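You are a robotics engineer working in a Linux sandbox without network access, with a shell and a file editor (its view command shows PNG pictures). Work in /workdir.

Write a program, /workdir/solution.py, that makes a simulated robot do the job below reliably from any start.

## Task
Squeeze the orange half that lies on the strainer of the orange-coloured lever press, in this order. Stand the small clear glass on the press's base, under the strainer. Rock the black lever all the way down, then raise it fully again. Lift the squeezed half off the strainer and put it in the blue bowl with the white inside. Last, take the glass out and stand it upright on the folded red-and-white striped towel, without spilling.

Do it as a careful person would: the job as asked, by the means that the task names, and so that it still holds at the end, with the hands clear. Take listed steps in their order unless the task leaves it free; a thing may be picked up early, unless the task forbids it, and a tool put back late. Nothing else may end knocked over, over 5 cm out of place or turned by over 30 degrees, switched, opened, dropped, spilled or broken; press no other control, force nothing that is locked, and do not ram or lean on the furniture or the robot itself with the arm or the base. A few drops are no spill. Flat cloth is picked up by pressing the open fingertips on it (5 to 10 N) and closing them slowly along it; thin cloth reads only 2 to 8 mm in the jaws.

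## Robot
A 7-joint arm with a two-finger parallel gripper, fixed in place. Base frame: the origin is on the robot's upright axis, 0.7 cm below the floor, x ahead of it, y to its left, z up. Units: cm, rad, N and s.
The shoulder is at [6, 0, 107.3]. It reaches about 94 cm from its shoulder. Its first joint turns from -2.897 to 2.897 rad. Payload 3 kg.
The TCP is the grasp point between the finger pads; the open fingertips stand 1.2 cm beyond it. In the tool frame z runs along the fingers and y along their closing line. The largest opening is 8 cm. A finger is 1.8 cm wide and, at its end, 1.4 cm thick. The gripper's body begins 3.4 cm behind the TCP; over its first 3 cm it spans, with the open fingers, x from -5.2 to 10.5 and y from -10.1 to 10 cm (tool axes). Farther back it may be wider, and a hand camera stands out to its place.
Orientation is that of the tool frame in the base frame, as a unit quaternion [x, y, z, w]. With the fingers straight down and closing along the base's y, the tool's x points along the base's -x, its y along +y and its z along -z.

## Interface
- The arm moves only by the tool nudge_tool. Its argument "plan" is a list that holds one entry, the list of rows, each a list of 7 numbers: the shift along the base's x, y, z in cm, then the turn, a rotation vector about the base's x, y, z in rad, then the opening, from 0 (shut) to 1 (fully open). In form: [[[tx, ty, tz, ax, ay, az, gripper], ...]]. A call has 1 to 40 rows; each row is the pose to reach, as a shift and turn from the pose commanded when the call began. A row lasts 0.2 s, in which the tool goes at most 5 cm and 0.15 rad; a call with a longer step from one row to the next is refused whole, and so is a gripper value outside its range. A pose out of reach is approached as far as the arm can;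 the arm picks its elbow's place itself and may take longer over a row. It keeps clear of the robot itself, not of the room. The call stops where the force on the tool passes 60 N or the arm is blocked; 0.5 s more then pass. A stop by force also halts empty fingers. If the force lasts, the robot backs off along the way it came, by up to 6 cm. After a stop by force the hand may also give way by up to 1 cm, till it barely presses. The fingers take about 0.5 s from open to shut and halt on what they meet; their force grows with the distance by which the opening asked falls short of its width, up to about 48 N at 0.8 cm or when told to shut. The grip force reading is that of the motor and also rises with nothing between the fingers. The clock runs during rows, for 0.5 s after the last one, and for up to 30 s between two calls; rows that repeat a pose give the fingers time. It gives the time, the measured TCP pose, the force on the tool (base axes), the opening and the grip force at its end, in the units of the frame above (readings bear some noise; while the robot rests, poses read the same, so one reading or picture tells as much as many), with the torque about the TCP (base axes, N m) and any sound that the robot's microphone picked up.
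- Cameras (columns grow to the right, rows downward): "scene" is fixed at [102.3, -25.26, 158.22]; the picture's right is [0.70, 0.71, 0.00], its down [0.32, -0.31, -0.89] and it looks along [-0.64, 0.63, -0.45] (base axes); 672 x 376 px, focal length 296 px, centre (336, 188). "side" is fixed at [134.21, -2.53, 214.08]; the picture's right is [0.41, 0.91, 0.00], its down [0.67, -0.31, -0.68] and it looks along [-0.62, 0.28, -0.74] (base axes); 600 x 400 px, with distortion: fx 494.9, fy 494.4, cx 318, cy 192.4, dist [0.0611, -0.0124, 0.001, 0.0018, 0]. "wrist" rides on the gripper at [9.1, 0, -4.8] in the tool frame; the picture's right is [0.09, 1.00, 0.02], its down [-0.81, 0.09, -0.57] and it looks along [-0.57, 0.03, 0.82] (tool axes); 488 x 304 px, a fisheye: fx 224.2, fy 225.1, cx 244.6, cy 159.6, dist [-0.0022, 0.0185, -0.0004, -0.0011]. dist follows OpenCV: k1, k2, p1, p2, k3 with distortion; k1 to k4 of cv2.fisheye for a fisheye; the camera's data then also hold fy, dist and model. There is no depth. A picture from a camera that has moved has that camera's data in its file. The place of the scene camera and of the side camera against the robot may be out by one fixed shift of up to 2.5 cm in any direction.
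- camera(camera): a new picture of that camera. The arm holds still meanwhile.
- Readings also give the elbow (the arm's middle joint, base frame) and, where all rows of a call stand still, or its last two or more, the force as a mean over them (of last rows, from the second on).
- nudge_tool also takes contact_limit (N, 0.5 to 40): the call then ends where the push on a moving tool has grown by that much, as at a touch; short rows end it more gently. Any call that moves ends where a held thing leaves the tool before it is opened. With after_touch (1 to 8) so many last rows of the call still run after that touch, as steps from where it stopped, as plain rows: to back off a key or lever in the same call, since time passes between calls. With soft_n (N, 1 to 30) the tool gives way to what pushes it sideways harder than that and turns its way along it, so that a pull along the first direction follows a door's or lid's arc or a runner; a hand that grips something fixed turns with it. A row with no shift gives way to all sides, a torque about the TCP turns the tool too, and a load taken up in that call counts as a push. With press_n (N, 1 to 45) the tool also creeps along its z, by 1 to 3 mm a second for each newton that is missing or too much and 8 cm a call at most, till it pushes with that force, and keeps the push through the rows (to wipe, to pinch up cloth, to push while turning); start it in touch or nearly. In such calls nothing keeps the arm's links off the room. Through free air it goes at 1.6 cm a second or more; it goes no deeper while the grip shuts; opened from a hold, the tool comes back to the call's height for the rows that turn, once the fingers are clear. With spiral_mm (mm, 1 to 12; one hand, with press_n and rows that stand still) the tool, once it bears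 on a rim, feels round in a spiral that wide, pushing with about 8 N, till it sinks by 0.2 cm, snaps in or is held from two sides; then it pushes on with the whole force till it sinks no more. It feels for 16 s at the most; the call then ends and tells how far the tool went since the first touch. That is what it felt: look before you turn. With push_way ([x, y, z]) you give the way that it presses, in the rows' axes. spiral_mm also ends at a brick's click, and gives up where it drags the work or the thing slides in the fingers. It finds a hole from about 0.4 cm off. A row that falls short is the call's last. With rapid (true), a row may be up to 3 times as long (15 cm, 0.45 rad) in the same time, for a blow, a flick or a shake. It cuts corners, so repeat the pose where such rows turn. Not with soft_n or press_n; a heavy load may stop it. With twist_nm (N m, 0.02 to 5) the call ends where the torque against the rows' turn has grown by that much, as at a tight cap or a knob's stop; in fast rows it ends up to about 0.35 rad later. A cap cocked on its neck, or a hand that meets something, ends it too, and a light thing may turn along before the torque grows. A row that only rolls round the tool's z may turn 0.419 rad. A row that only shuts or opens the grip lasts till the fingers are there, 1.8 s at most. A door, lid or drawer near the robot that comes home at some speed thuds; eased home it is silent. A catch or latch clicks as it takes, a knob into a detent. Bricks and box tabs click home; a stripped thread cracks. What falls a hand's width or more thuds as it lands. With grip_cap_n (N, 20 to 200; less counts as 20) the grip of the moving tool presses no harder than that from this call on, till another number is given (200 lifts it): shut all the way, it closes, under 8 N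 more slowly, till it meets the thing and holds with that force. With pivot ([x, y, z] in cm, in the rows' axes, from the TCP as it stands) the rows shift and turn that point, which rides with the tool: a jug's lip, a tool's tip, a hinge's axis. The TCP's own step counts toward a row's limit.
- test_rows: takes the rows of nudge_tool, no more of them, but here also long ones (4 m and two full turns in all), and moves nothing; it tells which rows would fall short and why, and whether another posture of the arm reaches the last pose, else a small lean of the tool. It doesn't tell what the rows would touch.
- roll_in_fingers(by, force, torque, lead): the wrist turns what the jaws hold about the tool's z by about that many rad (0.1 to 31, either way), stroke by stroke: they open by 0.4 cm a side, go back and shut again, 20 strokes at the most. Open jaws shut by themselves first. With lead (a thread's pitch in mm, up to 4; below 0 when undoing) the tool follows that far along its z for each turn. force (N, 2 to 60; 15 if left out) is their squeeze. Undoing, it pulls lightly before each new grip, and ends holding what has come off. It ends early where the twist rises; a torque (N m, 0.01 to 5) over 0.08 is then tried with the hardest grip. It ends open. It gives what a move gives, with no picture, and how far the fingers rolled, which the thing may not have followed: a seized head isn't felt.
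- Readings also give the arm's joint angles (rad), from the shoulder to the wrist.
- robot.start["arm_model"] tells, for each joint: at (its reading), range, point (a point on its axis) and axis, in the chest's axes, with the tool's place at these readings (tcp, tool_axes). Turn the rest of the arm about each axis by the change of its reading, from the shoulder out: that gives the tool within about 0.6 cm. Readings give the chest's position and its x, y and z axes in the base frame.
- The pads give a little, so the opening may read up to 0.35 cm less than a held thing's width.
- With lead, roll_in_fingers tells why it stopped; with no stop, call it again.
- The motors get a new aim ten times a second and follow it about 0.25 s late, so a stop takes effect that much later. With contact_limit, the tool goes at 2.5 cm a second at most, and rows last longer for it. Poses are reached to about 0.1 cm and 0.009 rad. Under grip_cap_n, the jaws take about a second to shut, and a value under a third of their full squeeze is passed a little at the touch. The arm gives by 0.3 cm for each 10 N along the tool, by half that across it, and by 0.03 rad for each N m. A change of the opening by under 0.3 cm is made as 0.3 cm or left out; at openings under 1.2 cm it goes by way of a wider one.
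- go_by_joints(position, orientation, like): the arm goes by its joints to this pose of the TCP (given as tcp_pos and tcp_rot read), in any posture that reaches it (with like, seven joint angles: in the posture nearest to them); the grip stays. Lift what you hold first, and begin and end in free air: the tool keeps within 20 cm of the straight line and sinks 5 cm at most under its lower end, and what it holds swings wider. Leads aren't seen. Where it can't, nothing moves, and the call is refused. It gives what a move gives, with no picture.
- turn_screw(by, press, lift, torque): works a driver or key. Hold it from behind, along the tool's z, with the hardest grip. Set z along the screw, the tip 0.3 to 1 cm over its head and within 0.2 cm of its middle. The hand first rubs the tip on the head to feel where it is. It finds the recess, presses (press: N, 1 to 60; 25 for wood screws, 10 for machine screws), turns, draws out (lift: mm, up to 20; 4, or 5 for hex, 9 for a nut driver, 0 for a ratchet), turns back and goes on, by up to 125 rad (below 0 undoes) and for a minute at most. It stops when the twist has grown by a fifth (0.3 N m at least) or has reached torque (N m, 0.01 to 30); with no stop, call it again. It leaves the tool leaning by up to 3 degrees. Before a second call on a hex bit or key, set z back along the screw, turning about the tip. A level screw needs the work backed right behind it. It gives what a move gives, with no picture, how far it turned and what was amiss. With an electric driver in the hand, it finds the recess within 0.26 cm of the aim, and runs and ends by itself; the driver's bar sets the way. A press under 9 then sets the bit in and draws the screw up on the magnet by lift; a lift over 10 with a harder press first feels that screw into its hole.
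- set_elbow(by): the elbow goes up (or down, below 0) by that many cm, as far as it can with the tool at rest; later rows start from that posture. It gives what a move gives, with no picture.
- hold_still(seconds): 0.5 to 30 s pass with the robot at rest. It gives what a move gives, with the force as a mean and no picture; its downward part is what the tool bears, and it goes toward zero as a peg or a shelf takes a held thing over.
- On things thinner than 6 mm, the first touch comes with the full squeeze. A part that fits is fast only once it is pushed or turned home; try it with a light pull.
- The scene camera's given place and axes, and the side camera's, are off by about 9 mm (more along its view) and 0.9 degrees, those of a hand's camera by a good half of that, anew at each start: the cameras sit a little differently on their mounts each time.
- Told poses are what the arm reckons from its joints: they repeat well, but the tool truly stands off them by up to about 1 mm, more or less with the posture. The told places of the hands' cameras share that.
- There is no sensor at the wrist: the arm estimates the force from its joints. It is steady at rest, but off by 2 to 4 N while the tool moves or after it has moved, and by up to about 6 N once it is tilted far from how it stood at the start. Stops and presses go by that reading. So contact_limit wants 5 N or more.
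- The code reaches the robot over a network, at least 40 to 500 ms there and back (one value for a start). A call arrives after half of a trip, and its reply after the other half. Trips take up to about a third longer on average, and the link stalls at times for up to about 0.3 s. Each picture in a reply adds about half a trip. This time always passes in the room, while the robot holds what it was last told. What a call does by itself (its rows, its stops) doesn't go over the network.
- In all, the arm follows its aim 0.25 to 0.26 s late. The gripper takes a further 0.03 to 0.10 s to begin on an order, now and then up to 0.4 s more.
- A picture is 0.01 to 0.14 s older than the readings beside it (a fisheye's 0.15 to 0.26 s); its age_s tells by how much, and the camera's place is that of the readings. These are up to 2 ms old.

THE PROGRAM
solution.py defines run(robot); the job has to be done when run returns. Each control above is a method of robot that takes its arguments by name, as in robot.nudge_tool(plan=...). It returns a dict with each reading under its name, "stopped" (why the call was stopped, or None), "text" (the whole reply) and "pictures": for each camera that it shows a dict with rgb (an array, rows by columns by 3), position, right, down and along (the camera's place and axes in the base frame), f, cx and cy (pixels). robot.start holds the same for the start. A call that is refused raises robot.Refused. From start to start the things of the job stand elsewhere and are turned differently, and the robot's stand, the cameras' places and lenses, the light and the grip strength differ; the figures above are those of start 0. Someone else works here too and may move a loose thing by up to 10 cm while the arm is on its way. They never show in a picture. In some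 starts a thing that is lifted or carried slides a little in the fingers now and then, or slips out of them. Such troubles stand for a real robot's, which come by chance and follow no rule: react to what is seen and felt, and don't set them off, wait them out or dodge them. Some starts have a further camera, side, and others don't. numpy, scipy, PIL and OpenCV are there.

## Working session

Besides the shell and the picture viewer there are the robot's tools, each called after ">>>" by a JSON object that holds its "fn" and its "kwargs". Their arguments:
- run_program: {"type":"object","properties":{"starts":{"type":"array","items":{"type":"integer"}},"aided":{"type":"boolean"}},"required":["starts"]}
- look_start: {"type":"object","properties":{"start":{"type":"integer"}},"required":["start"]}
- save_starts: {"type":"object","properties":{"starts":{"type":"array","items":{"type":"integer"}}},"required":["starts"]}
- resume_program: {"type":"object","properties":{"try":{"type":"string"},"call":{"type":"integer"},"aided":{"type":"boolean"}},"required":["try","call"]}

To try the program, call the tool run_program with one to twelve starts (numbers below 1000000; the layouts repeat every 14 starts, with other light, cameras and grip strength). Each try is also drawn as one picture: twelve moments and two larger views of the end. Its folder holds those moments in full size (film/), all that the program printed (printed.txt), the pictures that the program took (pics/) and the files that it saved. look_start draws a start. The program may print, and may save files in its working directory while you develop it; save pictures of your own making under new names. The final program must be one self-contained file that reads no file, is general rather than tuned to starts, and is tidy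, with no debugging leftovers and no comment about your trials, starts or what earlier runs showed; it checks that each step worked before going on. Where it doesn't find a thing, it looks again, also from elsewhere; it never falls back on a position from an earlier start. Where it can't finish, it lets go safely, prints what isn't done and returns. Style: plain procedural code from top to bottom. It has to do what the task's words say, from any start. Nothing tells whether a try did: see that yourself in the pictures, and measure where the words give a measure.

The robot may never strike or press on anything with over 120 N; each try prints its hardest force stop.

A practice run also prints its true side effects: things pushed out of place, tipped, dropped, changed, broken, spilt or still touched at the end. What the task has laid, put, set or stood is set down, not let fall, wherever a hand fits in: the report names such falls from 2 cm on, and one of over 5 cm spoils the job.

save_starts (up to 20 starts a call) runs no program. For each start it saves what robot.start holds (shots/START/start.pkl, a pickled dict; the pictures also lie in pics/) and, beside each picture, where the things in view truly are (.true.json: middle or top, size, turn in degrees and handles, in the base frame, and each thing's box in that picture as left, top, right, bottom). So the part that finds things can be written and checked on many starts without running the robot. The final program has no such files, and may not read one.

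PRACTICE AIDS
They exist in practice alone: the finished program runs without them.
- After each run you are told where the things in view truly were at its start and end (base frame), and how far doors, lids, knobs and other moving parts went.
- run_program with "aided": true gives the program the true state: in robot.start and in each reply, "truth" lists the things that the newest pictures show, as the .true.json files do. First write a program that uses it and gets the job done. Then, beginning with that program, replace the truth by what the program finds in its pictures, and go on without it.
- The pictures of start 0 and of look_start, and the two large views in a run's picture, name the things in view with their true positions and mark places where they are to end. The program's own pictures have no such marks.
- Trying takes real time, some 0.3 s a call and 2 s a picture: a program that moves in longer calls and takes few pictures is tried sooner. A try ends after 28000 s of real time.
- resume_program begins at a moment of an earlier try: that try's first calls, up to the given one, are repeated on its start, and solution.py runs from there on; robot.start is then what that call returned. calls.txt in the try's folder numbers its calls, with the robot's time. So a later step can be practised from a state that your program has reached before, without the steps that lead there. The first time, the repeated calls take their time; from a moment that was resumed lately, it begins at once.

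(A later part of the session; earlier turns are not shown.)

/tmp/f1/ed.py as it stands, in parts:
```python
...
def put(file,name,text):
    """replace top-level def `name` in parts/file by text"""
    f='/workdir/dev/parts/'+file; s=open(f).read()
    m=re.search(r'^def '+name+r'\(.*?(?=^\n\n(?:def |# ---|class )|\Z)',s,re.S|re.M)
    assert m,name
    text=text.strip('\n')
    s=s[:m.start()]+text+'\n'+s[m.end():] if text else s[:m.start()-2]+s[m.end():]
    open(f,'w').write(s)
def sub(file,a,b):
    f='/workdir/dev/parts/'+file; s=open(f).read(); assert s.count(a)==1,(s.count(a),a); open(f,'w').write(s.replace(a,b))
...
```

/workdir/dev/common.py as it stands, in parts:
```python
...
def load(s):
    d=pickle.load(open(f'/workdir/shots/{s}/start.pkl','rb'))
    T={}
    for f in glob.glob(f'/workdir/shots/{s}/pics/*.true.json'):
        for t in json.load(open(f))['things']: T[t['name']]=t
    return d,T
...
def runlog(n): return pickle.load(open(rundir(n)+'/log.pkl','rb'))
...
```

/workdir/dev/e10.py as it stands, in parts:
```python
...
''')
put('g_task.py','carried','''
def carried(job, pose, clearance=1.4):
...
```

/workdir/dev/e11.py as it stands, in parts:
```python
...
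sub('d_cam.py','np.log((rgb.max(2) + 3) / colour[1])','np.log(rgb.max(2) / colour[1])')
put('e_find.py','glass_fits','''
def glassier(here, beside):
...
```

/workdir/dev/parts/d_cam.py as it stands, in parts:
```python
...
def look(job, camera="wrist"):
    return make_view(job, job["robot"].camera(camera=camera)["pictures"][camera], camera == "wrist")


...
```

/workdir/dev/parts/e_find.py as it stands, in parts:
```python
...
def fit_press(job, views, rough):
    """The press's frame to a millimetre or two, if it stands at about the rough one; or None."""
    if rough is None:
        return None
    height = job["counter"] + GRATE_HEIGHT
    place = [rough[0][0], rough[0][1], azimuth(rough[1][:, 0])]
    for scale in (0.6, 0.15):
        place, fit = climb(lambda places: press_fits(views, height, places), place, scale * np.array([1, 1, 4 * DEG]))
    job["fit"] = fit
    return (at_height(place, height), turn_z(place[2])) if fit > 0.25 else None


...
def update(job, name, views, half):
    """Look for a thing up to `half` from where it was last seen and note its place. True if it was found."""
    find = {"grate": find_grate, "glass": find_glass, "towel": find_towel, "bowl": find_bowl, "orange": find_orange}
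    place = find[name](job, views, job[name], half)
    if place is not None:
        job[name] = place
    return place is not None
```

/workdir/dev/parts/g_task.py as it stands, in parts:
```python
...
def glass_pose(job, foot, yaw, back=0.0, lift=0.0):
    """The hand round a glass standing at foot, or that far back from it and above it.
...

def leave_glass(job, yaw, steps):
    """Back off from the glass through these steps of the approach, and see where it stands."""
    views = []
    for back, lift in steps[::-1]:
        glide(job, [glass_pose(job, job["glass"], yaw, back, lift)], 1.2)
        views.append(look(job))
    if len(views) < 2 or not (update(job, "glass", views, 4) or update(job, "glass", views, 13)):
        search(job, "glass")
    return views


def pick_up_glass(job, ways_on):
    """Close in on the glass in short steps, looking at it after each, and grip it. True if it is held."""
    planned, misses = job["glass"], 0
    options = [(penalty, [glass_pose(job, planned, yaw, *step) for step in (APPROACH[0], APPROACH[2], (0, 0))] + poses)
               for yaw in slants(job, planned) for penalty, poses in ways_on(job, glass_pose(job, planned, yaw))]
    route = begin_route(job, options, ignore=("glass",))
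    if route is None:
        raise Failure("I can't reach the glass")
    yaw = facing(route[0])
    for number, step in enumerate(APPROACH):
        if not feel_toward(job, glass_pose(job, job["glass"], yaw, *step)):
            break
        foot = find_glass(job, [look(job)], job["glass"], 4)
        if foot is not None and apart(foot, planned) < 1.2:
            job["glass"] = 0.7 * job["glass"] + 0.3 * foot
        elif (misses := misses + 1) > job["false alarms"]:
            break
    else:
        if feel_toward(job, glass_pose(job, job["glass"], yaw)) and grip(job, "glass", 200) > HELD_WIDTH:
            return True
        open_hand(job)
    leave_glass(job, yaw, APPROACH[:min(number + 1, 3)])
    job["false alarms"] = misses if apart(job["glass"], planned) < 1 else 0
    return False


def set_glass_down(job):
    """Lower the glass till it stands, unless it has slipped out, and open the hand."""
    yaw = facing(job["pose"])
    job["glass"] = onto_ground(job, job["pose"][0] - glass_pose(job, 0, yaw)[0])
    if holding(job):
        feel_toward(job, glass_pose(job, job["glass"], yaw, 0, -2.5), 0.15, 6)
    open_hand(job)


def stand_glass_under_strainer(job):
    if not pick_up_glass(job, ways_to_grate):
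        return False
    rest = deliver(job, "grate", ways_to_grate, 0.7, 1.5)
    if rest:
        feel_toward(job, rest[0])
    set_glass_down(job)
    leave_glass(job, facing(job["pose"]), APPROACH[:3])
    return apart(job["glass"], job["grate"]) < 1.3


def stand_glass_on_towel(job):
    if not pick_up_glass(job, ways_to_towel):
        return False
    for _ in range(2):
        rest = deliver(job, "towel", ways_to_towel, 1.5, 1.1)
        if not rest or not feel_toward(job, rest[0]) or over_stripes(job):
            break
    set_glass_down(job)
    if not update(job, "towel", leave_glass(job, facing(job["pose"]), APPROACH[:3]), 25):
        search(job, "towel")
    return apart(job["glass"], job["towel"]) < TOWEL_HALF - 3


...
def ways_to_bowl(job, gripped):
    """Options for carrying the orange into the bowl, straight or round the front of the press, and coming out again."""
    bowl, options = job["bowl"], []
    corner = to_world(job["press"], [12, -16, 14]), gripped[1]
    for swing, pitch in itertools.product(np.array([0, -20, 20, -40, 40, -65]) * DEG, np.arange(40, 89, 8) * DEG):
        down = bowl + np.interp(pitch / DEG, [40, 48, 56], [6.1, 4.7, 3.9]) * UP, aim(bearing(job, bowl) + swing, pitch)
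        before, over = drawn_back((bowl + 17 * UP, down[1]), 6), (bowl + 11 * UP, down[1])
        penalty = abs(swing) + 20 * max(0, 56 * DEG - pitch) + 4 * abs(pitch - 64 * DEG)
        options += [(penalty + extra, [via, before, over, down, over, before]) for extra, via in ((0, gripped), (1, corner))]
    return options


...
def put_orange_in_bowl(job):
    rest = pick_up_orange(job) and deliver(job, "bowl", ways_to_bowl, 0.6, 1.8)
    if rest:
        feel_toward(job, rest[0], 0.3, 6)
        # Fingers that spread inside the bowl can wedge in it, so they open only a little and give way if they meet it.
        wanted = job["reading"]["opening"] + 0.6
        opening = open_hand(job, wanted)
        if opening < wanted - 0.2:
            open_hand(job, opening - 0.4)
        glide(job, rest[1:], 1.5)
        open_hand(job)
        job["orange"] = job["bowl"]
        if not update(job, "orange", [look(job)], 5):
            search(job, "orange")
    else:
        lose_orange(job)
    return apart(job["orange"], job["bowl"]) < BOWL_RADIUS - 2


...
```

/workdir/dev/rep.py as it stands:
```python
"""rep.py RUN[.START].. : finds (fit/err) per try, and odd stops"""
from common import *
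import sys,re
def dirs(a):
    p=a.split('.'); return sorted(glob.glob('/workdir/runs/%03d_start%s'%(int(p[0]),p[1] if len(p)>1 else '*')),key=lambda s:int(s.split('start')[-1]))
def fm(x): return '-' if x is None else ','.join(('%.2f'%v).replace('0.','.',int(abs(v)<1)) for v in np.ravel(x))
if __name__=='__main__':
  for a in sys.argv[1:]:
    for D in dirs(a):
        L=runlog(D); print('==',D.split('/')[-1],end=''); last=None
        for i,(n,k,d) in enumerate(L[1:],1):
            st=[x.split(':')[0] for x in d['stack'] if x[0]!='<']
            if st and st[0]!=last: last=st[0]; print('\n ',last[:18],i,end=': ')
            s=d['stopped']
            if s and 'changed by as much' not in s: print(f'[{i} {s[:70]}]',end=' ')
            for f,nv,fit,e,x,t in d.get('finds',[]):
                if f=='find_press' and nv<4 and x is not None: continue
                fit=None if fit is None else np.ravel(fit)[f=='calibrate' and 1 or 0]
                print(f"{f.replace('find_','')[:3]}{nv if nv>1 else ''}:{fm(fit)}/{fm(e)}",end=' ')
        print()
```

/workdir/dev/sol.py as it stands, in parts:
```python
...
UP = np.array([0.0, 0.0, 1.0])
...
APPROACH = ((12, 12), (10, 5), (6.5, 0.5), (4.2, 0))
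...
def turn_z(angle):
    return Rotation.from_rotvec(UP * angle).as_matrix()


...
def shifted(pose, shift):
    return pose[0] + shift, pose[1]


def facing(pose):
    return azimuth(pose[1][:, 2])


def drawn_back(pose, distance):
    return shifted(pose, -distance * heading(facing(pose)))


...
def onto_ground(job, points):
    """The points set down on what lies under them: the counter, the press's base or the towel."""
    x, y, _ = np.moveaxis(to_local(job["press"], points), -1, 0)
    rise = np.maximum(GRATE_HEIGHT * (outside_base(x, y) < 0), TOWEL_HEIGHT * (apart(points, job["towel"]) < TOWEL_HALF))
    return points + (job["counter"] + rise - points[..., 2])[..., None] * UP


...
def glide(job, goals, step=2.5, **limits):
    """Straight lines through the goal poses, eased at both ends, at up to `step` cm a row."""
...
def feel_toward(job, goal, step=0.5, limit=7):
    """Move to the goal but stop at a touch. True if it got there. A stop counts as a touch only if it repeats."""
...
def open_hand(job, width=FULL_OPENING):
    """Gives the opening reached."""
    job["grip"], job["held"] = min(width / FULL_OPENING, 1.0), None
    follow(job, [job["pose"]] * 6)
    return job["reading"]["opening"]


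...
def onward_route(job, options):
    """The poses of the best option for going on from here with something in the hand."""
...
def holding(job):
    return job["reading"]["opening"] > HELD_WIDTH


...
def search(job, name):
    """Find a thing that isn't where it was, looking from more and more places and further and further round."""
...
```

```bash
cd /workdir/dev && export OMP_NUM_THREADS=1 OPENBLAS_NUM_THREADS=1 && python3 - <<'EOF'
from common import *
from rep import dirs
import sol as S
X={}
for n in list(range(56))+[61,75,89,103]:
    for k,t in load(n)[1].items():
        if k in('cereal bowl','orange half','juice glass','folded tea towel','citrus press stand'): X.setdefault(k,[]).append(t['size'])
for k,x in X.items(): print(k,np.min(x,0),np.max(x,0))
for D in dirs('18'):
    L=runlog(D); o=[]
    for i,(n,k,d) in enumerate(L[1:],1):
        s=[x.split(':')[0] for x in d['stack'] if x[0]!='<']
        if s[:2] in(['put_orange_in_bowl','feel_toward'],['put_orange_in_bowl','open_hand']) and d['tcp_pos'][2]-d['job']['counter']<8: o.append(f"z{d['tcp_pos'][2]-d['job']['counter']:.2f} o{d['opening']} g{d['grasp_force']:.0f} F{np.round(d['ft_force'])} p{np.degrees(np.arcsin(-S.Rotation.from_quat(d['tcp_rot']).as_matrix()[2,2])):.0f}")
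    print(D[-2:],*o)
EOF
```

```text
juice glass [6.1 5.8 8.4] [7.  6.7 9.6]
citrus press stand [9. 9.] [9. 9.]
orange half [7.2 7.2 3.5] [7.2 7.2 3.5]
cereal bowl [15.  14.3  5.9] [15.  14.3  5.9]
folded tea towel [15.8 16.4  1.7] [15.8 16.4  1.7]
16 z3.83 o6.56 g26 F[-2. -2. -0.] p64 z3.84 o7.14 g0 F[-2. -2.  0.] p64
20 z3.91 o6.56 g28 F[-1.  1. -1.] p64 z3.92 o7.17 g0 F[-2.  1.  0.] p64
21 z3.93 o6.62 g26 F[ 0. -0. -0.] p64 z3.94 o7.22 g0 F[-1.  0.  1.] p64
26 z3.94 o6.55 g29 F[-0. -2. -1.] p64 z3.94 o7.14 g0 F[-2. -1.  1.] p64
28 z3.94 o6.59 g27 F[-1. -1. -2.] p64 z3.94 o7.22 g0 F[ 0. -1. -1.] p64
29 z3.92 o6.58 g25 F[ 1.  1. -2.] p64 z3.94 o7.17 g0 F[ 2.  0. -0.] p64
30 z3.80 o6.63 g26 F[-0.  0.  0.] p64 z3.82 o7.24 g0 F[-0.  0.  3.] p64
31 z3.92 o6.6 g24 F[-2. -0. -2.] p64 z3.92 o7.2 g0 F[-1. -0. -0.] p64
33 z3.88 o6.62 g25 F[1. 1. 1.] p64 z3.89 o7.22 g0 F[1. 1. 2.] p64
34 z3.91 o6.67 g19 F[ 0. -1. -2.] p64 z3.90 o7.27 g0 F[ 0. -1. -0.] p64
35 z3.94 o6.53 g27 F[-0.  2.  1.] p64 z3.95 o7.13 g0 F[-1.  2.  1.] p64
40 z3.94 o6.58 g22 F[-1. -1. -0.] p64 z3.93 o7.17 g0 F[-1. -1.  0.] p64
```

```bash
cd /workdir/dev && export OMP_NUM_THREADS=1 OPENBLAS_NUM_THREADS=1 && cat > e12.py <<'EOF'
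from ed import *
sub('e_find.py','turn_z(place[2])) if fit > 0.25','turn_z(place[2])) if fit > 0.18')
sub('g_task.py','[6.1, 4.7, 3.9]','[6.1, 4.7, 3.7]')
sub('g_task.py','job["reading"]["opening"] + 0.6','job["reading"]["opening"] + 0.55')
put('g_task.py','leave_glass','''
def leave_glass(job, way_out):
    """Back off from the glass through these poses and see where it stands. Gives the views of it."""
    views = []
    for pose in way_out:
        glide(job, [pose], 1.2)
        views.append(look(job))
    if len(views) < 2 or not (update(job, "glass", views, 4) or update(job, "glass", views, 13)):
        search(job, "glass")
    return views
''')
sub('g_task.py','''    leave_glass(job, yaw, APPROACH[:min(number + 1, 3)])''','''    leave_glass(job, [glass_pose(job, job["glass"], yaw, *step) for step in APPROACH[min(number, 2)::-1]])''')
put('g_task.py','set_glass_down','''
def set_glass_down(job):
    """Lower the glass till it stands, let go and back off. Gives the views of it."""
    pose, yaw = job["pose"], facing(job["pose"])
    job["glass"] = onto_ground(job, pose[0] - glass_pose(job, 0, yaw)[0])
    if holding(job):
        feel_toward(job, glass_pose(job, job["glass"], yaw, 0, -2.5), 0.15, 6)
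        way_out = [glass_pose(job, job["glass"], yaw, *step) for step in APPROACH[2::-1]]
    else:
        # A glass that has slipped out stands somewhere under the hand, so the hand must not sink.
        way_out = onward_route(job, [(-rise - far / 3, [shifted(drawn_back(pose, far * part), rise * UP) for part in (0, 0.6, 1)])
                                     for rise in (5, 2.5, 0) for far in (13, 8, 3)])
    open_hand(job)
    return leave_glass(job, way_out)
''')
sub('g_task.py','''    set_glass_down(job)
    leave_glass(job, facing(job["pose"]), APPROACH[:3])
''','''    set_glass_down(job)
''')
sub('g_task.py','''    set_glass_down(job)
    if not update(job, "towel", leave_glass(job, facing(job["pose"]), APPROACH[:3]), 25):''','''    if not update(job, "towel", set_glass_down(job), 25):''')
sub('g_task.py','ways_to_grate, 0.7, 1.5)','ways_to_grate, 0.7, 0.7)')
sub('g_task.py','ways_to_towel, 1.5, 1.1)','ways_to_towel, 1.5, 0.7)')
EOF
python3 e12.py && ./build.sh && (python3 fake.py none,base 0 14 > o1.txt 2>&1 & python3 fake.py glass,towel 14 28 > o2.txt 2>&1; wait); cut -c1-220 o1.txt o2.txt
```

```text
none 14 of 14
base 14 of 14
glass 14 of 14
towel 14 of 14
```

>>> {"fn": "run_program", "kwargs": {"starts": [16,26,36,37,38,39,41,42,43,44,45,46], "aided": true}}

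```text
start 16: the program ran to its end; ended at 284 s after 143 calls; force stops 0; side effects: none; picture: runs/021_start16/film.png
truly, at the start (base frame, cm): juice glass middle [61.0, -30.8, 94.7], turned -61.0 degrees; citrus press stand top [35.9, -63.3, 92.4], turned -145.0 degrees; citrus press lever middle [36.5, -64.3, 123.2], turned to -62.0 degrees (shut -62.0, open 0.0); orange half middle [36.1, -63.6, 107.4], turned -55.0 degrees; cereal bowl middle [16.7, -72.0, 93.4], turned -26.0 degrees; folded tea towel middle [70.3, -42.5, 91.3], turned -70.0 degrees
truly, at the end (base frame, cm): juice glass middle [69.5, -42.2, 96.3], turned -51.0 degrees; citrus press stand top [35.9, -63.3, 92.4], turned -145.0 degrees; citrus press lever middle [36.5, -64.3, 123.2], turned to -62.0 degrees (shut -62.0, open 0.0); orange half middle [16.7, -71.9, 92.8], turned -81.0 degrees; cereal bowl middle [16.7, -71.9, 93.4], turned -26.0 degrees; folded tea towel middle [70.3, -42.5, 91.3], turned -70.0 degrees; outlet reset button middle [93.1, -43.4, 112.7], slid to -0.0 (shut 0.0, open 0.2); outlet test button middle [94.2, -42.1, 112.7], slid to -0.0 (shut 0.0, open 0.2)
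truly, parts that move: citrus press lever turns from -62 (shut) to 0 (open) degrees: -62 at the start, -62 to -0 on the way, -62 at the end; dishwasher start button slides from 0 (shut) to 3 (open) mm: -0 at the start, -0 to -0 on the way, -0 at the end; flatware drawer slides from 0 (shut) to 440 (open) mm: 29.9 at the start, 29.9 to 29.9 on the way, 29.9 at the end; outlet reset button slides from 0 (shut) to 2 (open) mm: -0 at the start, -0 to -0 on the way, -0 at the end; outlet test button slides from 0 (shut) to 2 (open) mm: -0 at the start, -0 to -0 on the way, -0 at the end
Done.
cpu 23

start 26: the program ran to its end; ended at 352 s after 157 calls; force stops 0; side effects: orange half was dropped, not set down; orange half was let fall 7 cm into its place; picture: runs/021_start26/film.png
truly, at the start (base frame, cm): juice glass middle [-1.0, 45.0, 95.3], turned -75.0 degrees; citrus press stand top [27.1, 55.6, 92.7], turned 7.0 degrees; citrus press lever middle [27.0, 56.7, 123.5], turned to -62.0 degrees (shut -62.0, open 0.0); orange half middle [27.1, 55.9, 107.7], turned 97.0 degrees; cereal bowl middle [48.6, 56.2, 93.7], turned -84.0 degrees; folded tea towel middle [7.8, 73.3, 91.6], turned -153.0 degrees
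truly, at the end (base frame, cm): juice glass middle [8.0, 72.6, 97.0], turned -29.0 degrees; citrus press stand top [27.1, 55.6, 92.7], turned 7.0 degrees; citrus press lever middle [27.0, 56.7, 123.5], turned to -62.0 degrees (shut -62.0, open 0.0); orange half middle [48.7, 57.8, 93.1], turned -77.0 degrees; cereal bowl middle [48.8, 57.6, 93.7], turned -86.0 degrees; folded tea towel middle [7.8, 73.3, 91.6], turned -153.0 degrees; citrus press middle [27.8, 49.9, 102.2], turned 7.0 degrees; outlet reset button middle [-24.5, 92.3, 113.0], slid to -0.0 (shut 0.0, open 0.2); outlet test button middle [-26.2, 92.4, 113.0], slid to -0.0 (shut 0.0, open 0.2)
truly, parts that move: citrus press lever turns from -62 (shut) to 0 (open) degrees: -62 at the start, -62 to 0 on the way, -62 at the end; flatware drawer slides from 0 (shut) to 440 (open) mm: 0 at the start, 0 to 0 on the way, 0 at the end; outlet reset button slides from 0 (shut) to 2 (open) mm: -0 at the start, -0 to -0 on the way, -0 at the end; outlet test button slides from 0 (shut) to 2 (open) mm: -0 at the start, -0 to -0 on the way, -0 at the end
Done.
cpu 28

start 36: the program ran to its end; ended at 290 s after 162 calls; force stops 0; side effects: none; picture: runs/021_start36/film.png
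truly, at the start (base frame, cm): juice glass middle [7.6, 61.1, 96.2], turned 8.0 degrees; citrus press stand top [23.8, 45.2, 93.5], turned -34.0 degrees; citrus press lever middle [24.4, 46.2, 124.3], turned to -62.0 degrees (shut -62.0, open 0.0); orange half middle [23.9, 45.5, 108.5], turned 56.0 degrees; cereal bowl middle [42.6, 35.9, 94.5], turned 118.0 degrees; folded tea towel middle [-0.6, 80.7, 92.4], turned 150.0 degrees
truly, at the end (base frame, cm): juice glass middle [-0.7, 80.4, 97.8], turned 31.0 degrees; citrus press stand top [23.6, 45.1, 93.5], turned -34.0 degrees; citrus press lever middle [24.3, 46.1, 124.3], turned to -62.0 degrees (shut -62.0, open 0.0); orange half middle [42.7, 35.8, 93.9], turned 42.0 degrees; cereal bowl middle [42.6, 35.8, 94.5], turned 118.0 degrees; folded tea towel middle [-0.6, 80.7, 92.4], turned 150.0 degrees; outlet reset button middle [10.4, 108.4, 113.8], slid to -0.0 (shut 0.0, open 0.2); side plate middle [-8.7, 102.6, 142.3], turned -42.0 degrees; outlet test button middle [9.1, 109.5, 113.8], slid to -0.0 (shut 0.0, open 0.2); side plate middle [-8.7, 102.6, 142.9], turned -40.0 degrees; side plate middle [-8.7, 102.6, 143.5], turned -23.0 degrees; dishwasher start button middle [-12.3, 45.6, 81.2], slid to -0.0 (shut 0.0, open 0.3); side plate middle [-8.7, 102.6, 144.2], turned -6.0 degrees
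truly, parts that move: citrus press lever turns from -62 (shut) to 0 (open) degrees: -62 at the start, -62 to 0 on the way, -62 at the end; dishwasher start button slides from 0 (shut) to 3 (open) mm: -0 at the start, -0 to -0 on the way, -0 at the end; flatware drawer slides from 0 (shut) to 440 (open) mm: 0 at the start, 0 to 0 on the way, 0 at the end; outlet reset button slides from 0 (shut) to 2 (open) mm: -0 at the start, -0 to -0 on the way, -0 at the end; outlet test button slides from 0 (shut) to 2 (open) mm: -0 at the start, -0 to -0 on the way, -0 at the end
Done.
cpu 27

start 37: the program ran to its end; ended at 497 s after 301 calls; force stops 1, the hardest at 60 N; side effects: orange half was dropped, not set down; orange half was let fall 16 cm into its place; picture: runs/021_start37/film.png
truly, at the start (base frame, cm): juice glass middle [34.0, 13.5, 95.1], turned 123.0 degrees; citrus press stand top [62.7, -15.4, 92.7], turned -93.0 degrees; citrus press lever middle [63.9, -15.5, 123.4], turned to -62.0 degrees (shut -62.0, open 0.0); orange half middle [63.0, -15.5, 107.6], turned -3.0 degrees; cereal bowl middle [59.3, -36.3, 93.7], turned -16.0 degrees; folded tea towel middle [71.6, 29.2, 91.5], turned -100.0 degrees
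truly, at the end (base frame, cm): juice glass middle [62.6, -16.3, 97.1], turned 140.0 degrees; citrus press stand top [62.4, -16.2, 92.7], turned -96.0 degrees; citrus press lever middle [63.5, -16.3, 123.4], turned to -62.0 degrees (shut -62.0, open 0.0); orange half middle [48.1, -38.3, 92.7], turned 111.0 degrees; cereal bowl middle [59.5, -36.5, 93.7], turned -16.0 degrees; folded tea towel middle [71.6, 29.2, 91.5], turned -100.0 degrees; citrus press middle [56.7, -15.6, 102.1], turned -96.0 degrees
truly, parts that move: citrus press lever turns from -62 (shut) to 0 (open) degrees: -62 at the start, -62 to 0 on the way, -62 at the end; flatware drawer slides from 0 (shut) to 440 (open) mm: 0 at the start, 0 to 0 on the way, 0 at the end; dishwasher start button slides from 0 (shut) to 3 (open) mm: -0 at the start, -0 to -0 on the way, -0 at the end; dishwasher cycle button slides from 0 (shut) to 3 (open) mm: -0 at the start, -0 to -0 on the way, -0 at the end
Stopped: I can't reach the orange half. Not done: putting the orange half in the bowl, standing the glass on the towel.
cpu 41

start 38: the program ran to its end; ended at 309 s after 137 calls; force stops 0; side effects: none; picture: runs/021_start38/film.png
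truly, at the start (base frame, cm): juice glass middle [64.7, -13.4, 96.2], turned -47.0 degrees; citrus press stand top [46.6, -45.4, 93.8], turned -156.0 degrees; citrus press lever middle [47.1, -46.5, 124.5], turned to -62.0 degrees (shut -62.0, open 0.0); orange half middle [46.8, -45.7, 108.8], turned -66.0 degrees; cereal bowl middle [23.8, -57.7, 94.8], turned 125.0 degrees; folded tea towel middle [81.8, -21.1, 92.7], turned -117.0 degrees
truly, at the end (base frame, cm): juice glass middle [81.5, -20.4, 97.9], turned -45.0 degrees; citrus press stand top [46.7, -45.4, 93.8], turned -157.0 degrees; citrus press lever middle [47.1, -46.5, 124.5], turned to -62.0 degrees (shut -62.0, open 0.0); orange half middle [23.8, -57.8, 94.2], turned -73.0 degrees; cereal bowl middle [23.8, -57.7, 94.8], turned 125.0 degrees; folded tea towel middle [81.8, -21.1, 92.7], turned -117.0 degrees
truly, parts that move: citrus press lever turns from -62 (shut) to 0 (open) degrees: -62 at the start, -62 to 0 on the way, -62 at the end; flatware drawer slides from 0 (shut) to 440 (open) mm: 70.4 at the start, 70.4 to 70.4 on the way, 70.4 at the end; dishwasher start button slides from 0 (shut) to 3 (open) mm: -0 at the start, -0 to -0 on the way, -0 at the end; dishwasher cycle button slides from 0 (shut) to 3 (open) mm: -0 at the start, -0 to -0 on the way, -0 at the end; outlet reset button slides from 0 (shut) to 2 (open) mm: -0 at the start, -0 to -0 on the way, -0 at the end; outlet test button slides from 0 (shut) to 2 (open) mm: -0 at the start, -0 to -0 on the way, -0 at the end
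Done.
cpu 23

start 39: the program ran to its end; ended at 386 s after 171 calls; force stops 0; side effects: none; picture: runs/021_start39/film.png
truly, at the start (base frame, cm): juice glass middle [47.3, 49.3, 96.2], turned 136.0 degrees; citrus press stand top [56.0, 9.5, 93.4], turned -84.0 degrees; citrus press lever middle [57.2, 9.6, 124.1], turned to -62.0 degrees (shut -62.0, open 0.0); orange half middle [56.3, 9.5, 108.4], turned 6.0 degrees; cereal bowl middle [45.6, -18.0, 94.4], turned 111.0 degrees; folded tea towel middle [76.2, 30.3, 92.3], turned 0.0 degrees
truly, at the end (base frame, cm): juice glass middle [76.6, 30.1, 97.9], turned 116.0 degrees; citrus press stand top [56.0, 9.5, 93.4], turned -84.0 degrees; citrus press lever middle [57.1, 9.6, 124.1], turned to -62.0 degrees (shut -62.0, open 0.0); orange half middle [45.6, -18.0, 93.8], turned -45.0 degrees; cereal bowl middle [45.7, -18.0, 94.4], turned 111.0 degrees; folded tea towel middle [76.2, 30.3, 92.3], turned 0.0 degrees; citrus press middle [50.3, 8.9, 102.8], turned -84.0 degrees; outlet reset button middle [84.8, 70.9, 113.6], slid to -0.0 (shut 0.0, open 0.2); outlet test button middle [84.8, 72.6, 113.6], slid to -0.0 (shut 0.0, open 0.2)
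truly, parts that move: citrus press lever turns from -62 (shut) to 0 (open) degrees: -62 at the start, -62 to 0 on the way, -62 at the end; flatware drawer slides from 0 (shut) to 440 (open) mm: 0 at the start, 0 to 0 on the way, 0 at the end; dishwasher start button slides from 0 (shut) to 3 (open) mm: -0 at the start, -0 to -0 on the way, -0 at the end; dishwasher cycle button slides from 0 (shut) to 3 (open) mm: -0 at the start, -0 to -0 on the way, -0 at the end; outlet reset button slides from 0 (shut) to 2 (open) mm: -0 at the start, -0 to -0 on the way, -0 at the end; outlet test button slides from 0 (shut) to 2 (open) mm: -0 at the start, -0 to -0 on the way, -0 at the end
Done.
cpu 29

start 41: the program ran to its end; ended at 293 s after 158 calls; force stops 0; side effects: none; picture: runs/021_start41/film.png
truly, at the start (base frame, cm): juice glass middle [24.3, 37.7, 95.3], turned 159.0 degrees; citrus press stand top [60.2, 28.5, 92.8], turned -52.0 degrees; citrus press lever middle [61.1, 29.2, 123.6], turned to -62.0 degrees (shut -62.0, open 0.0); orange half middle [60.4, 28.6, 107.8], turned 38.0 degrees; cereal bowl middle [88.9, 11.6, 93.8], turned 48.0 degrees; folded tea towel middle [40.9, 52.1, 91.7], turned -113.0 degrees
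truly, at the end (base frame, cm): juice glass middle [41.4, 52.0, 97.0], turned 178.0 degrees; citrus press stand top [60.2, 28.5, 92.8], turned -52.0 degrees; citrus press lever middle [61.1, 29.2, 123.6], turned to -62.0 degrees (shut -62.0, open 0.0); orange half middle [88.8, 11.4, 93.2], turned 28.0 degrees; cereal bowl middle [88.9, 11.6, 93.8], turned 48.0 degrees; folded tea towel middle [40.9, 52.1, 91.7], turned -113.0 degrees; citrus press middle [55.7, 24.9, 102.3], turned -52.0 degrees
truly, parts that move: citrus press lever turns from -62 (shut) to 0 (open) degrees: -62 at the start, -62 to 0 on the way, -62 at the end; flatware drawer slides from 0 (shut) to 440 (open) mm: 56.6 at the start, 56.6 to 56.6 on the way, 56.6 at the end
Done.
cpu 26

start 42: the program ran to its end; ended at 278 s after 144 calls; force stops 0; side effects: none; picture: runs/021_start42/film.png
truly, at the start (base frame, cm): juice glass middle [19.5, 40.1, 96.5], turned -15.0 degrees; citrus press stand top [55.4, 60.9, 94.1], turned 6.0 degrees; citrus press lever middle [55.3, 62.0, 124.8], turned to -62.0 degrees (shut -62.0, open 0.0); orange half middle [55.4, 61.2, 109.0], turned 96.0 degrees; cereal bowl middle [76.3, 29.9, 95.1], turned -45.0 degrees; folded tea towel middle [21.7, 74.6, 92.9], turned -128.0 degrees
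truly, at the end (base frame, cm): juice glass middle [21.4, 73.7, 98.2], turned 57.0 degrees; citrus press stand top [55.3, 60.7, 94.1], turned 5.0 degrees; citrus press lever middle [55.2, 61.8, 124.8], turned to -62.0 degrees (shut -62.0, open 0.0); orange half middle [76.1, 30.2, 94.4], turned 20.0 degrees; cereal bowl middle [76.2, 30.2, 95.1], turned -45.0 degrees; folded tea towel middle [21.7, 74.6, 92.9], turned -128.0 degrees; outlet reset button middle [5.4, 89.1, 114.3], slid to -0.0 (shut 0.0, open 0.2); outlet test button middle [3.7, 89.2, 114.3], slid to -0.0 (shut 0.0, open 0.2); citrus press middle [55.9, 55.0, 103.5], turned 5.0 degrees
truly, parts that move: citrus press lever turns from -62 (shut) to 0 (open) degrees: -62 at the start, -62 to 0 on the way, -62 at the end; flatware drawer slides from 0 (shut) to 440 (open) mm: 0 at the start, 0 to 0 on the way, 0 at the end; dishwasher cycle button slides from 0 (shut) to 3 (open) mm: -0 at the start, -0 to -0 on the way, -0 at the end; outlet reset button slides from 0 (shut) to 2 (open) mm: -0 at the start, -0 to -0 on the way, -0 at the end; outlet test button slides from 0 (shut) to 2 (open) mm: -0 at the start, -0 to -0 on the way, -0 at the end
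Done.
cpu 24

start 43: the program ran to its end; ended at 370 s after 186 calls; force stops 0; side effects: none; picture: runs/021_start43/film.png
truly, at the start (base frame, cm): juice glass middle [77.2, 28.9, 95.4], turned 160.0 degrees; citrus press stand top [75.8, 13.5, 93.0], turned -95.0 degrees; citrus press lever middle [76.9, 13.4, 123.8], turned to -62.0 degrees (shut -62.0, open 0.0); orange half middle [76.1, 13.5, 108.0], turned -5.0 degrees; cereal bowl middle [84.1, -8.0, 94.0], turned 4.0 degrees; folded tea towel middle [77.8, 45.4, 91.9], turned 175.0 degrees
truly, at the end (base frame, cm): juice glass middle [77.2, 45.0, 97.0], turned 180.0 degrees; citrus press stand top [75.8, 13.5, 93.0], turned -95.0 degrees; citrus press lever middle [76.9, 13.4, 123.8], turned to -62.0 degrees (shut -62.0, open 0.0); orange half middle [84.2, -8.1, 93.4], turned 21.0 degrees; cereal bowl middle [84.2, -7.9, 94.0], turned 4.0 degrees; folded tea towel middle [77.8, 45.4, 91.9], turned 175.0 degrees; citrus press middle [70.1, 14.0, 102.4], turned -95.0 degrees; dishwasher start button middle [45.7, 31.9, 80.7], slid to -0.0 (shut 0.0, open 0.3); outlet reset button middle [107.9, 56.3, 113.2], slid to -0.0 (shut 0.0, open 0.2); outlet test button middle [107.8, 58.0, 113.2], slid to -0.0 (shut 0.0, open 0.2)
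truly, parts that move: citrus press lever turns from -62 (shut) to 0 (open) degrees: -62 at the start, -62 to 0 on the way, -62 at the end; dishwasher start button slides from 0 (shut) to 3 (open) mm: -0 at the start, -0 to -0 on the way, -0 at the end; flatware drawer slides from 0 (shut) to 440 (open) mm: 0 at the start, 0 to 0 on the way, 0 at the end; dishwasher cycle button slides from 0 (shut) to 3 (open) mm: -0 at the start, -0 to -0 on the way, -0 at the end; outlet reset button slides from 0 (shut) to 2 (open) mm: -0 at the start, -0 to -0 on the way, -0 at the end; outlet test button slides from 0 (shut) to 2 (open) mm: -0 at the start, -0 to -0 on the way, -0 at the end
Done.
cpu 30

start 44: the program ran to its end; ended at 315 s after 166 calls; force stops 0; side effects: folded towel was pushed out of place; picture: runs/021_start44/film.png
truly, at the start (base frame, cm): juice glass middle [61.0, -30.8, 94.7], turned -61.0 degrees; citrus press stand top [35.9, -63.3, 92.4], turned -145.0 degrees; citrus press lever middle [36.5, -64.3, 123.2], turned to -62.0 degrees (shut -62.0, open 0.0); orange half middle [36.0, -63.6, 107.4], turned -55.0 degrees; cereal bowl middle [16.7, -72.0, 93.4], turned -26.0 degrees; folded tea towel middle [70.3, -42.5, 91.3], turned -70.0 degrees
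truly, at the end (base frame, cm): juice glass middle [71.9, -50.9, 96.3], turned -80.0 degrees; citrus press stand top [35.8, -63.3, 92.4], turned -146.0 degrees; citrus press lever middle [36.5, -64.3, 123.2], turned to -62.0 degrees (shut -62.0, open 0.0); orange half middle [16.4, -72.0, 92.8], turned -81.0 degrees; cereal bowl middle [16.5, -72.0, 93.4], turned -25.0 degrees; folded tea towel middle [71.9, -51.2, 91.3], turned -59.0 degrees; outlet reset button middle [93.1, -43.5, 112.7], slid to -0.0 (shut 0.0, open 0.2); outlet test button middle [94.2, -42.2, 112.7], slid to -0.0 (shut 0.0, open 0.2)
truly, parts that move: citrus press lever turns from -62 (shut) to 0 (open) degrees: -62 at the start, -62 to 0 on the way, -62 at the end; flatware drawer slides from 0 (shut) to 440 (open) mm: 29.9 at the start, 29.9 to 29.9 on the way, 29.9 at the end; dishwasher start button slides from 0 (shut) to 3 (open) mm: -0 at the start, -0 to -0 on the way, -0 at the end; outlet reset button slides from 0 (shut) to 2 (open) mm: -0 at the start, -0 to -0 on the way, -0 at the end; outlet test button slides from 0 (shut) to 2 (open) mm: -0 at the start, -0 to -0 on the way, -0 at the end
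Done.
cpu 25

start 45: the program ran to its end; ended at 284 s after 143 calls; force stops 0; side effects: none; picture: runs/021_start45/film.png
truly, at the start (base frame, cm): juice glass middle [34.8, 31.0, 94.8], turned -20.0 degrees; citrus press stand top [60.2, 40.3, 92.5], turned -27.0 degrees; citrus press lever middle [60.7, 41.3, 123.2], turned to -62.0 degrees (shut -62.0, open 0.0); orange half middle [60.3, 40.5, 107.4], turned 63.0 degrees; cereal bowl middle [72.2, 21.0, 93.5], turned 19.0 degrees; folded tea towel middle [26.5, 62.8, 91.3], turned 14.0 degrees
truly, at the end (base frame, cm): juice glass middle [26.4, 62.7, 96.4], turned 46.0 degrees; citrus press stand top [60.2, 40.3, 92.5], turned -27.0 degrees; citrus press lever middle [60.7, 41.3, 123.2], turned to -62.0 degrees (shut -62.0, open 0.0); orange half middle [72.2, 21.0, 92.8], turned -22.0 degrees; cereal bowl middle [72.2, 21.0, 93.5], turned 19.0 degrees; folded tea towel middle [26.5, 62.8, 91.3], turned 14.0 degrees; dishwasher start button middle [6.7, 51.3, 80.1], slid to -0.0 (shut 0.0, open 0.3)
truly, parts that move: citrus press lever turns from -62 (shut) to 0 (open) degrees: -62 at the start, -62 to 0 on the way, -62 at the end; flatware drawer slides from 0 (shut) to 440 (open) mm: 0 at the start, 0 to 0 on the way, 0 at the end; dishwasher start button slides from 0 (shut) to 3 (open) mm: -0 at the start, -0 to -0 on the way, -0 at the end
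Done.
cpu 23

start 46: the program ran to its end; ended at 297 s after 145 calls; force stops 0; side effects: none; picture: runs/021_start46/film.png
truly, at the start (base frame, cm): juice glass middle [65.7, -23.4, 94.9], turned -36.0 degrees; citrus press stand top [61.3, -59.7, 92.6], turned -129.0 degrees; citrus press lever middle [62.2, -60.5, 123.4], turned to -62.0 degrees (shut -62.0, open 0.0); orange half middle [61.6, -59.9, 107.6], turned -39.0 degrees; cereal bowl middle [33.7, -85.1, 93.6], turned -104.0 degrees; folded tea towel middle [88.0, -34.4, 91.5], turned 132.0 degrees
truly, at the end (base frame, cm): juice glass middle [87.8, -34.5, 96.6], turned -16.0 degrees; citrus press stand top [61.3, -59.7, 92.6], turned -129.0 degrees; citrus press lever middle [62.2, -60.5, 123.4], turned to -62.0 degrees (shut -62.0, open 0.0); orange half middle [33.9, -85.2, 93.0], turned -89.0 degrees; cereal bowl middle [33.7, -85.1, 93.6], turned -104.0 degrees; folded tea towel middle [88.0, -34.4, 91.5], turned 132.0 degrees; outlet reset button middle [114.6, -44.8, 112.9], slid to -0.0 (shut 0.0, open 0.2); outlet test button middle [115.9, -43.7, 112.9], slid to -0.0 (shut 0.0, open 0.2); citrus press middle [56.9, -56.1, 102.1], turned -129.0 degrees
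truly, parts that move: citrus press lever turns from -62 (shut) to 0 (open) degrees: -62 at the start, -62 to 0 on the way, -62 at the end; flatware drawer slides from 0 (shut) to 440 (open) mm: 0 at the start, 0 to 0 on the way, 0 at the end; dishwasher start button slides from 0 (shut) to 3 (open) mm: -0 at the start, -0 to -0 on the way, -0 at the end; dishwasher cycle button slides from 0 (shut) to 3 (open) mm: -0 at the start, -0 to -0 on the way, -0 at the end; outlet reset button slides from 0 (shut) to 2 (open) mm: -0 at the start, -0 to -0 on the way, -0 at the end; outlet test button slides from 0 (shut) to 2 (open) mm: -0 at the start, -0 to -0 on the way, -0 at the end
Done.
cpu 24
```

```bash
cd /workdir; ls; ls dev; wc -l dev/sol.py
```

```text
dev
pics
runs
shots
solution.py
start0
__pycache__
b_sol.pkl
b_va.pkl
b_vb.pkl
build.sh
common.py
e1.py
e10.py
e11.py
e12.py
e2.py
e3.py
e4.py
e5.py
e6.py
e7.py
e8.py
e9.py
ed.py
exp.py
fake.py
gl.py
harness.py
kin.py
m_scene0.png
m_scene1.png
m_side0.png
m_side1.png
m_wrist0.png
m_wrist1.png
o1.txt
o2.txt
parts
parts_v1
parts_v2
parts_v3
pics.py
rep.py
rig.py
rooms.pkl
show.py
sol.py
sol_old.py
t1.py
t10.py
t11.py
t12.py
t13.py
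t14.py
t15.py
t16.py
t17.py
t18.py
t19.py
t2.py
t20.py
t21.py
t22.py
t23.py
t24.py
t25.py
t26.py
t27.py
t28.py
t29.py
t3.py
t30.py
t31.py
t32.py
t33.py
t34.py
t35.py
t36.py
t37.py
t38.py
t39.py
t4.py
t40.py
t41.py
t42.py
t5.py
t6.py
t7.py
t8.py
t9.py
va.py
vb.py
why.py
wrap.py
z.png
z2.png
1274 dev/sol.py
```

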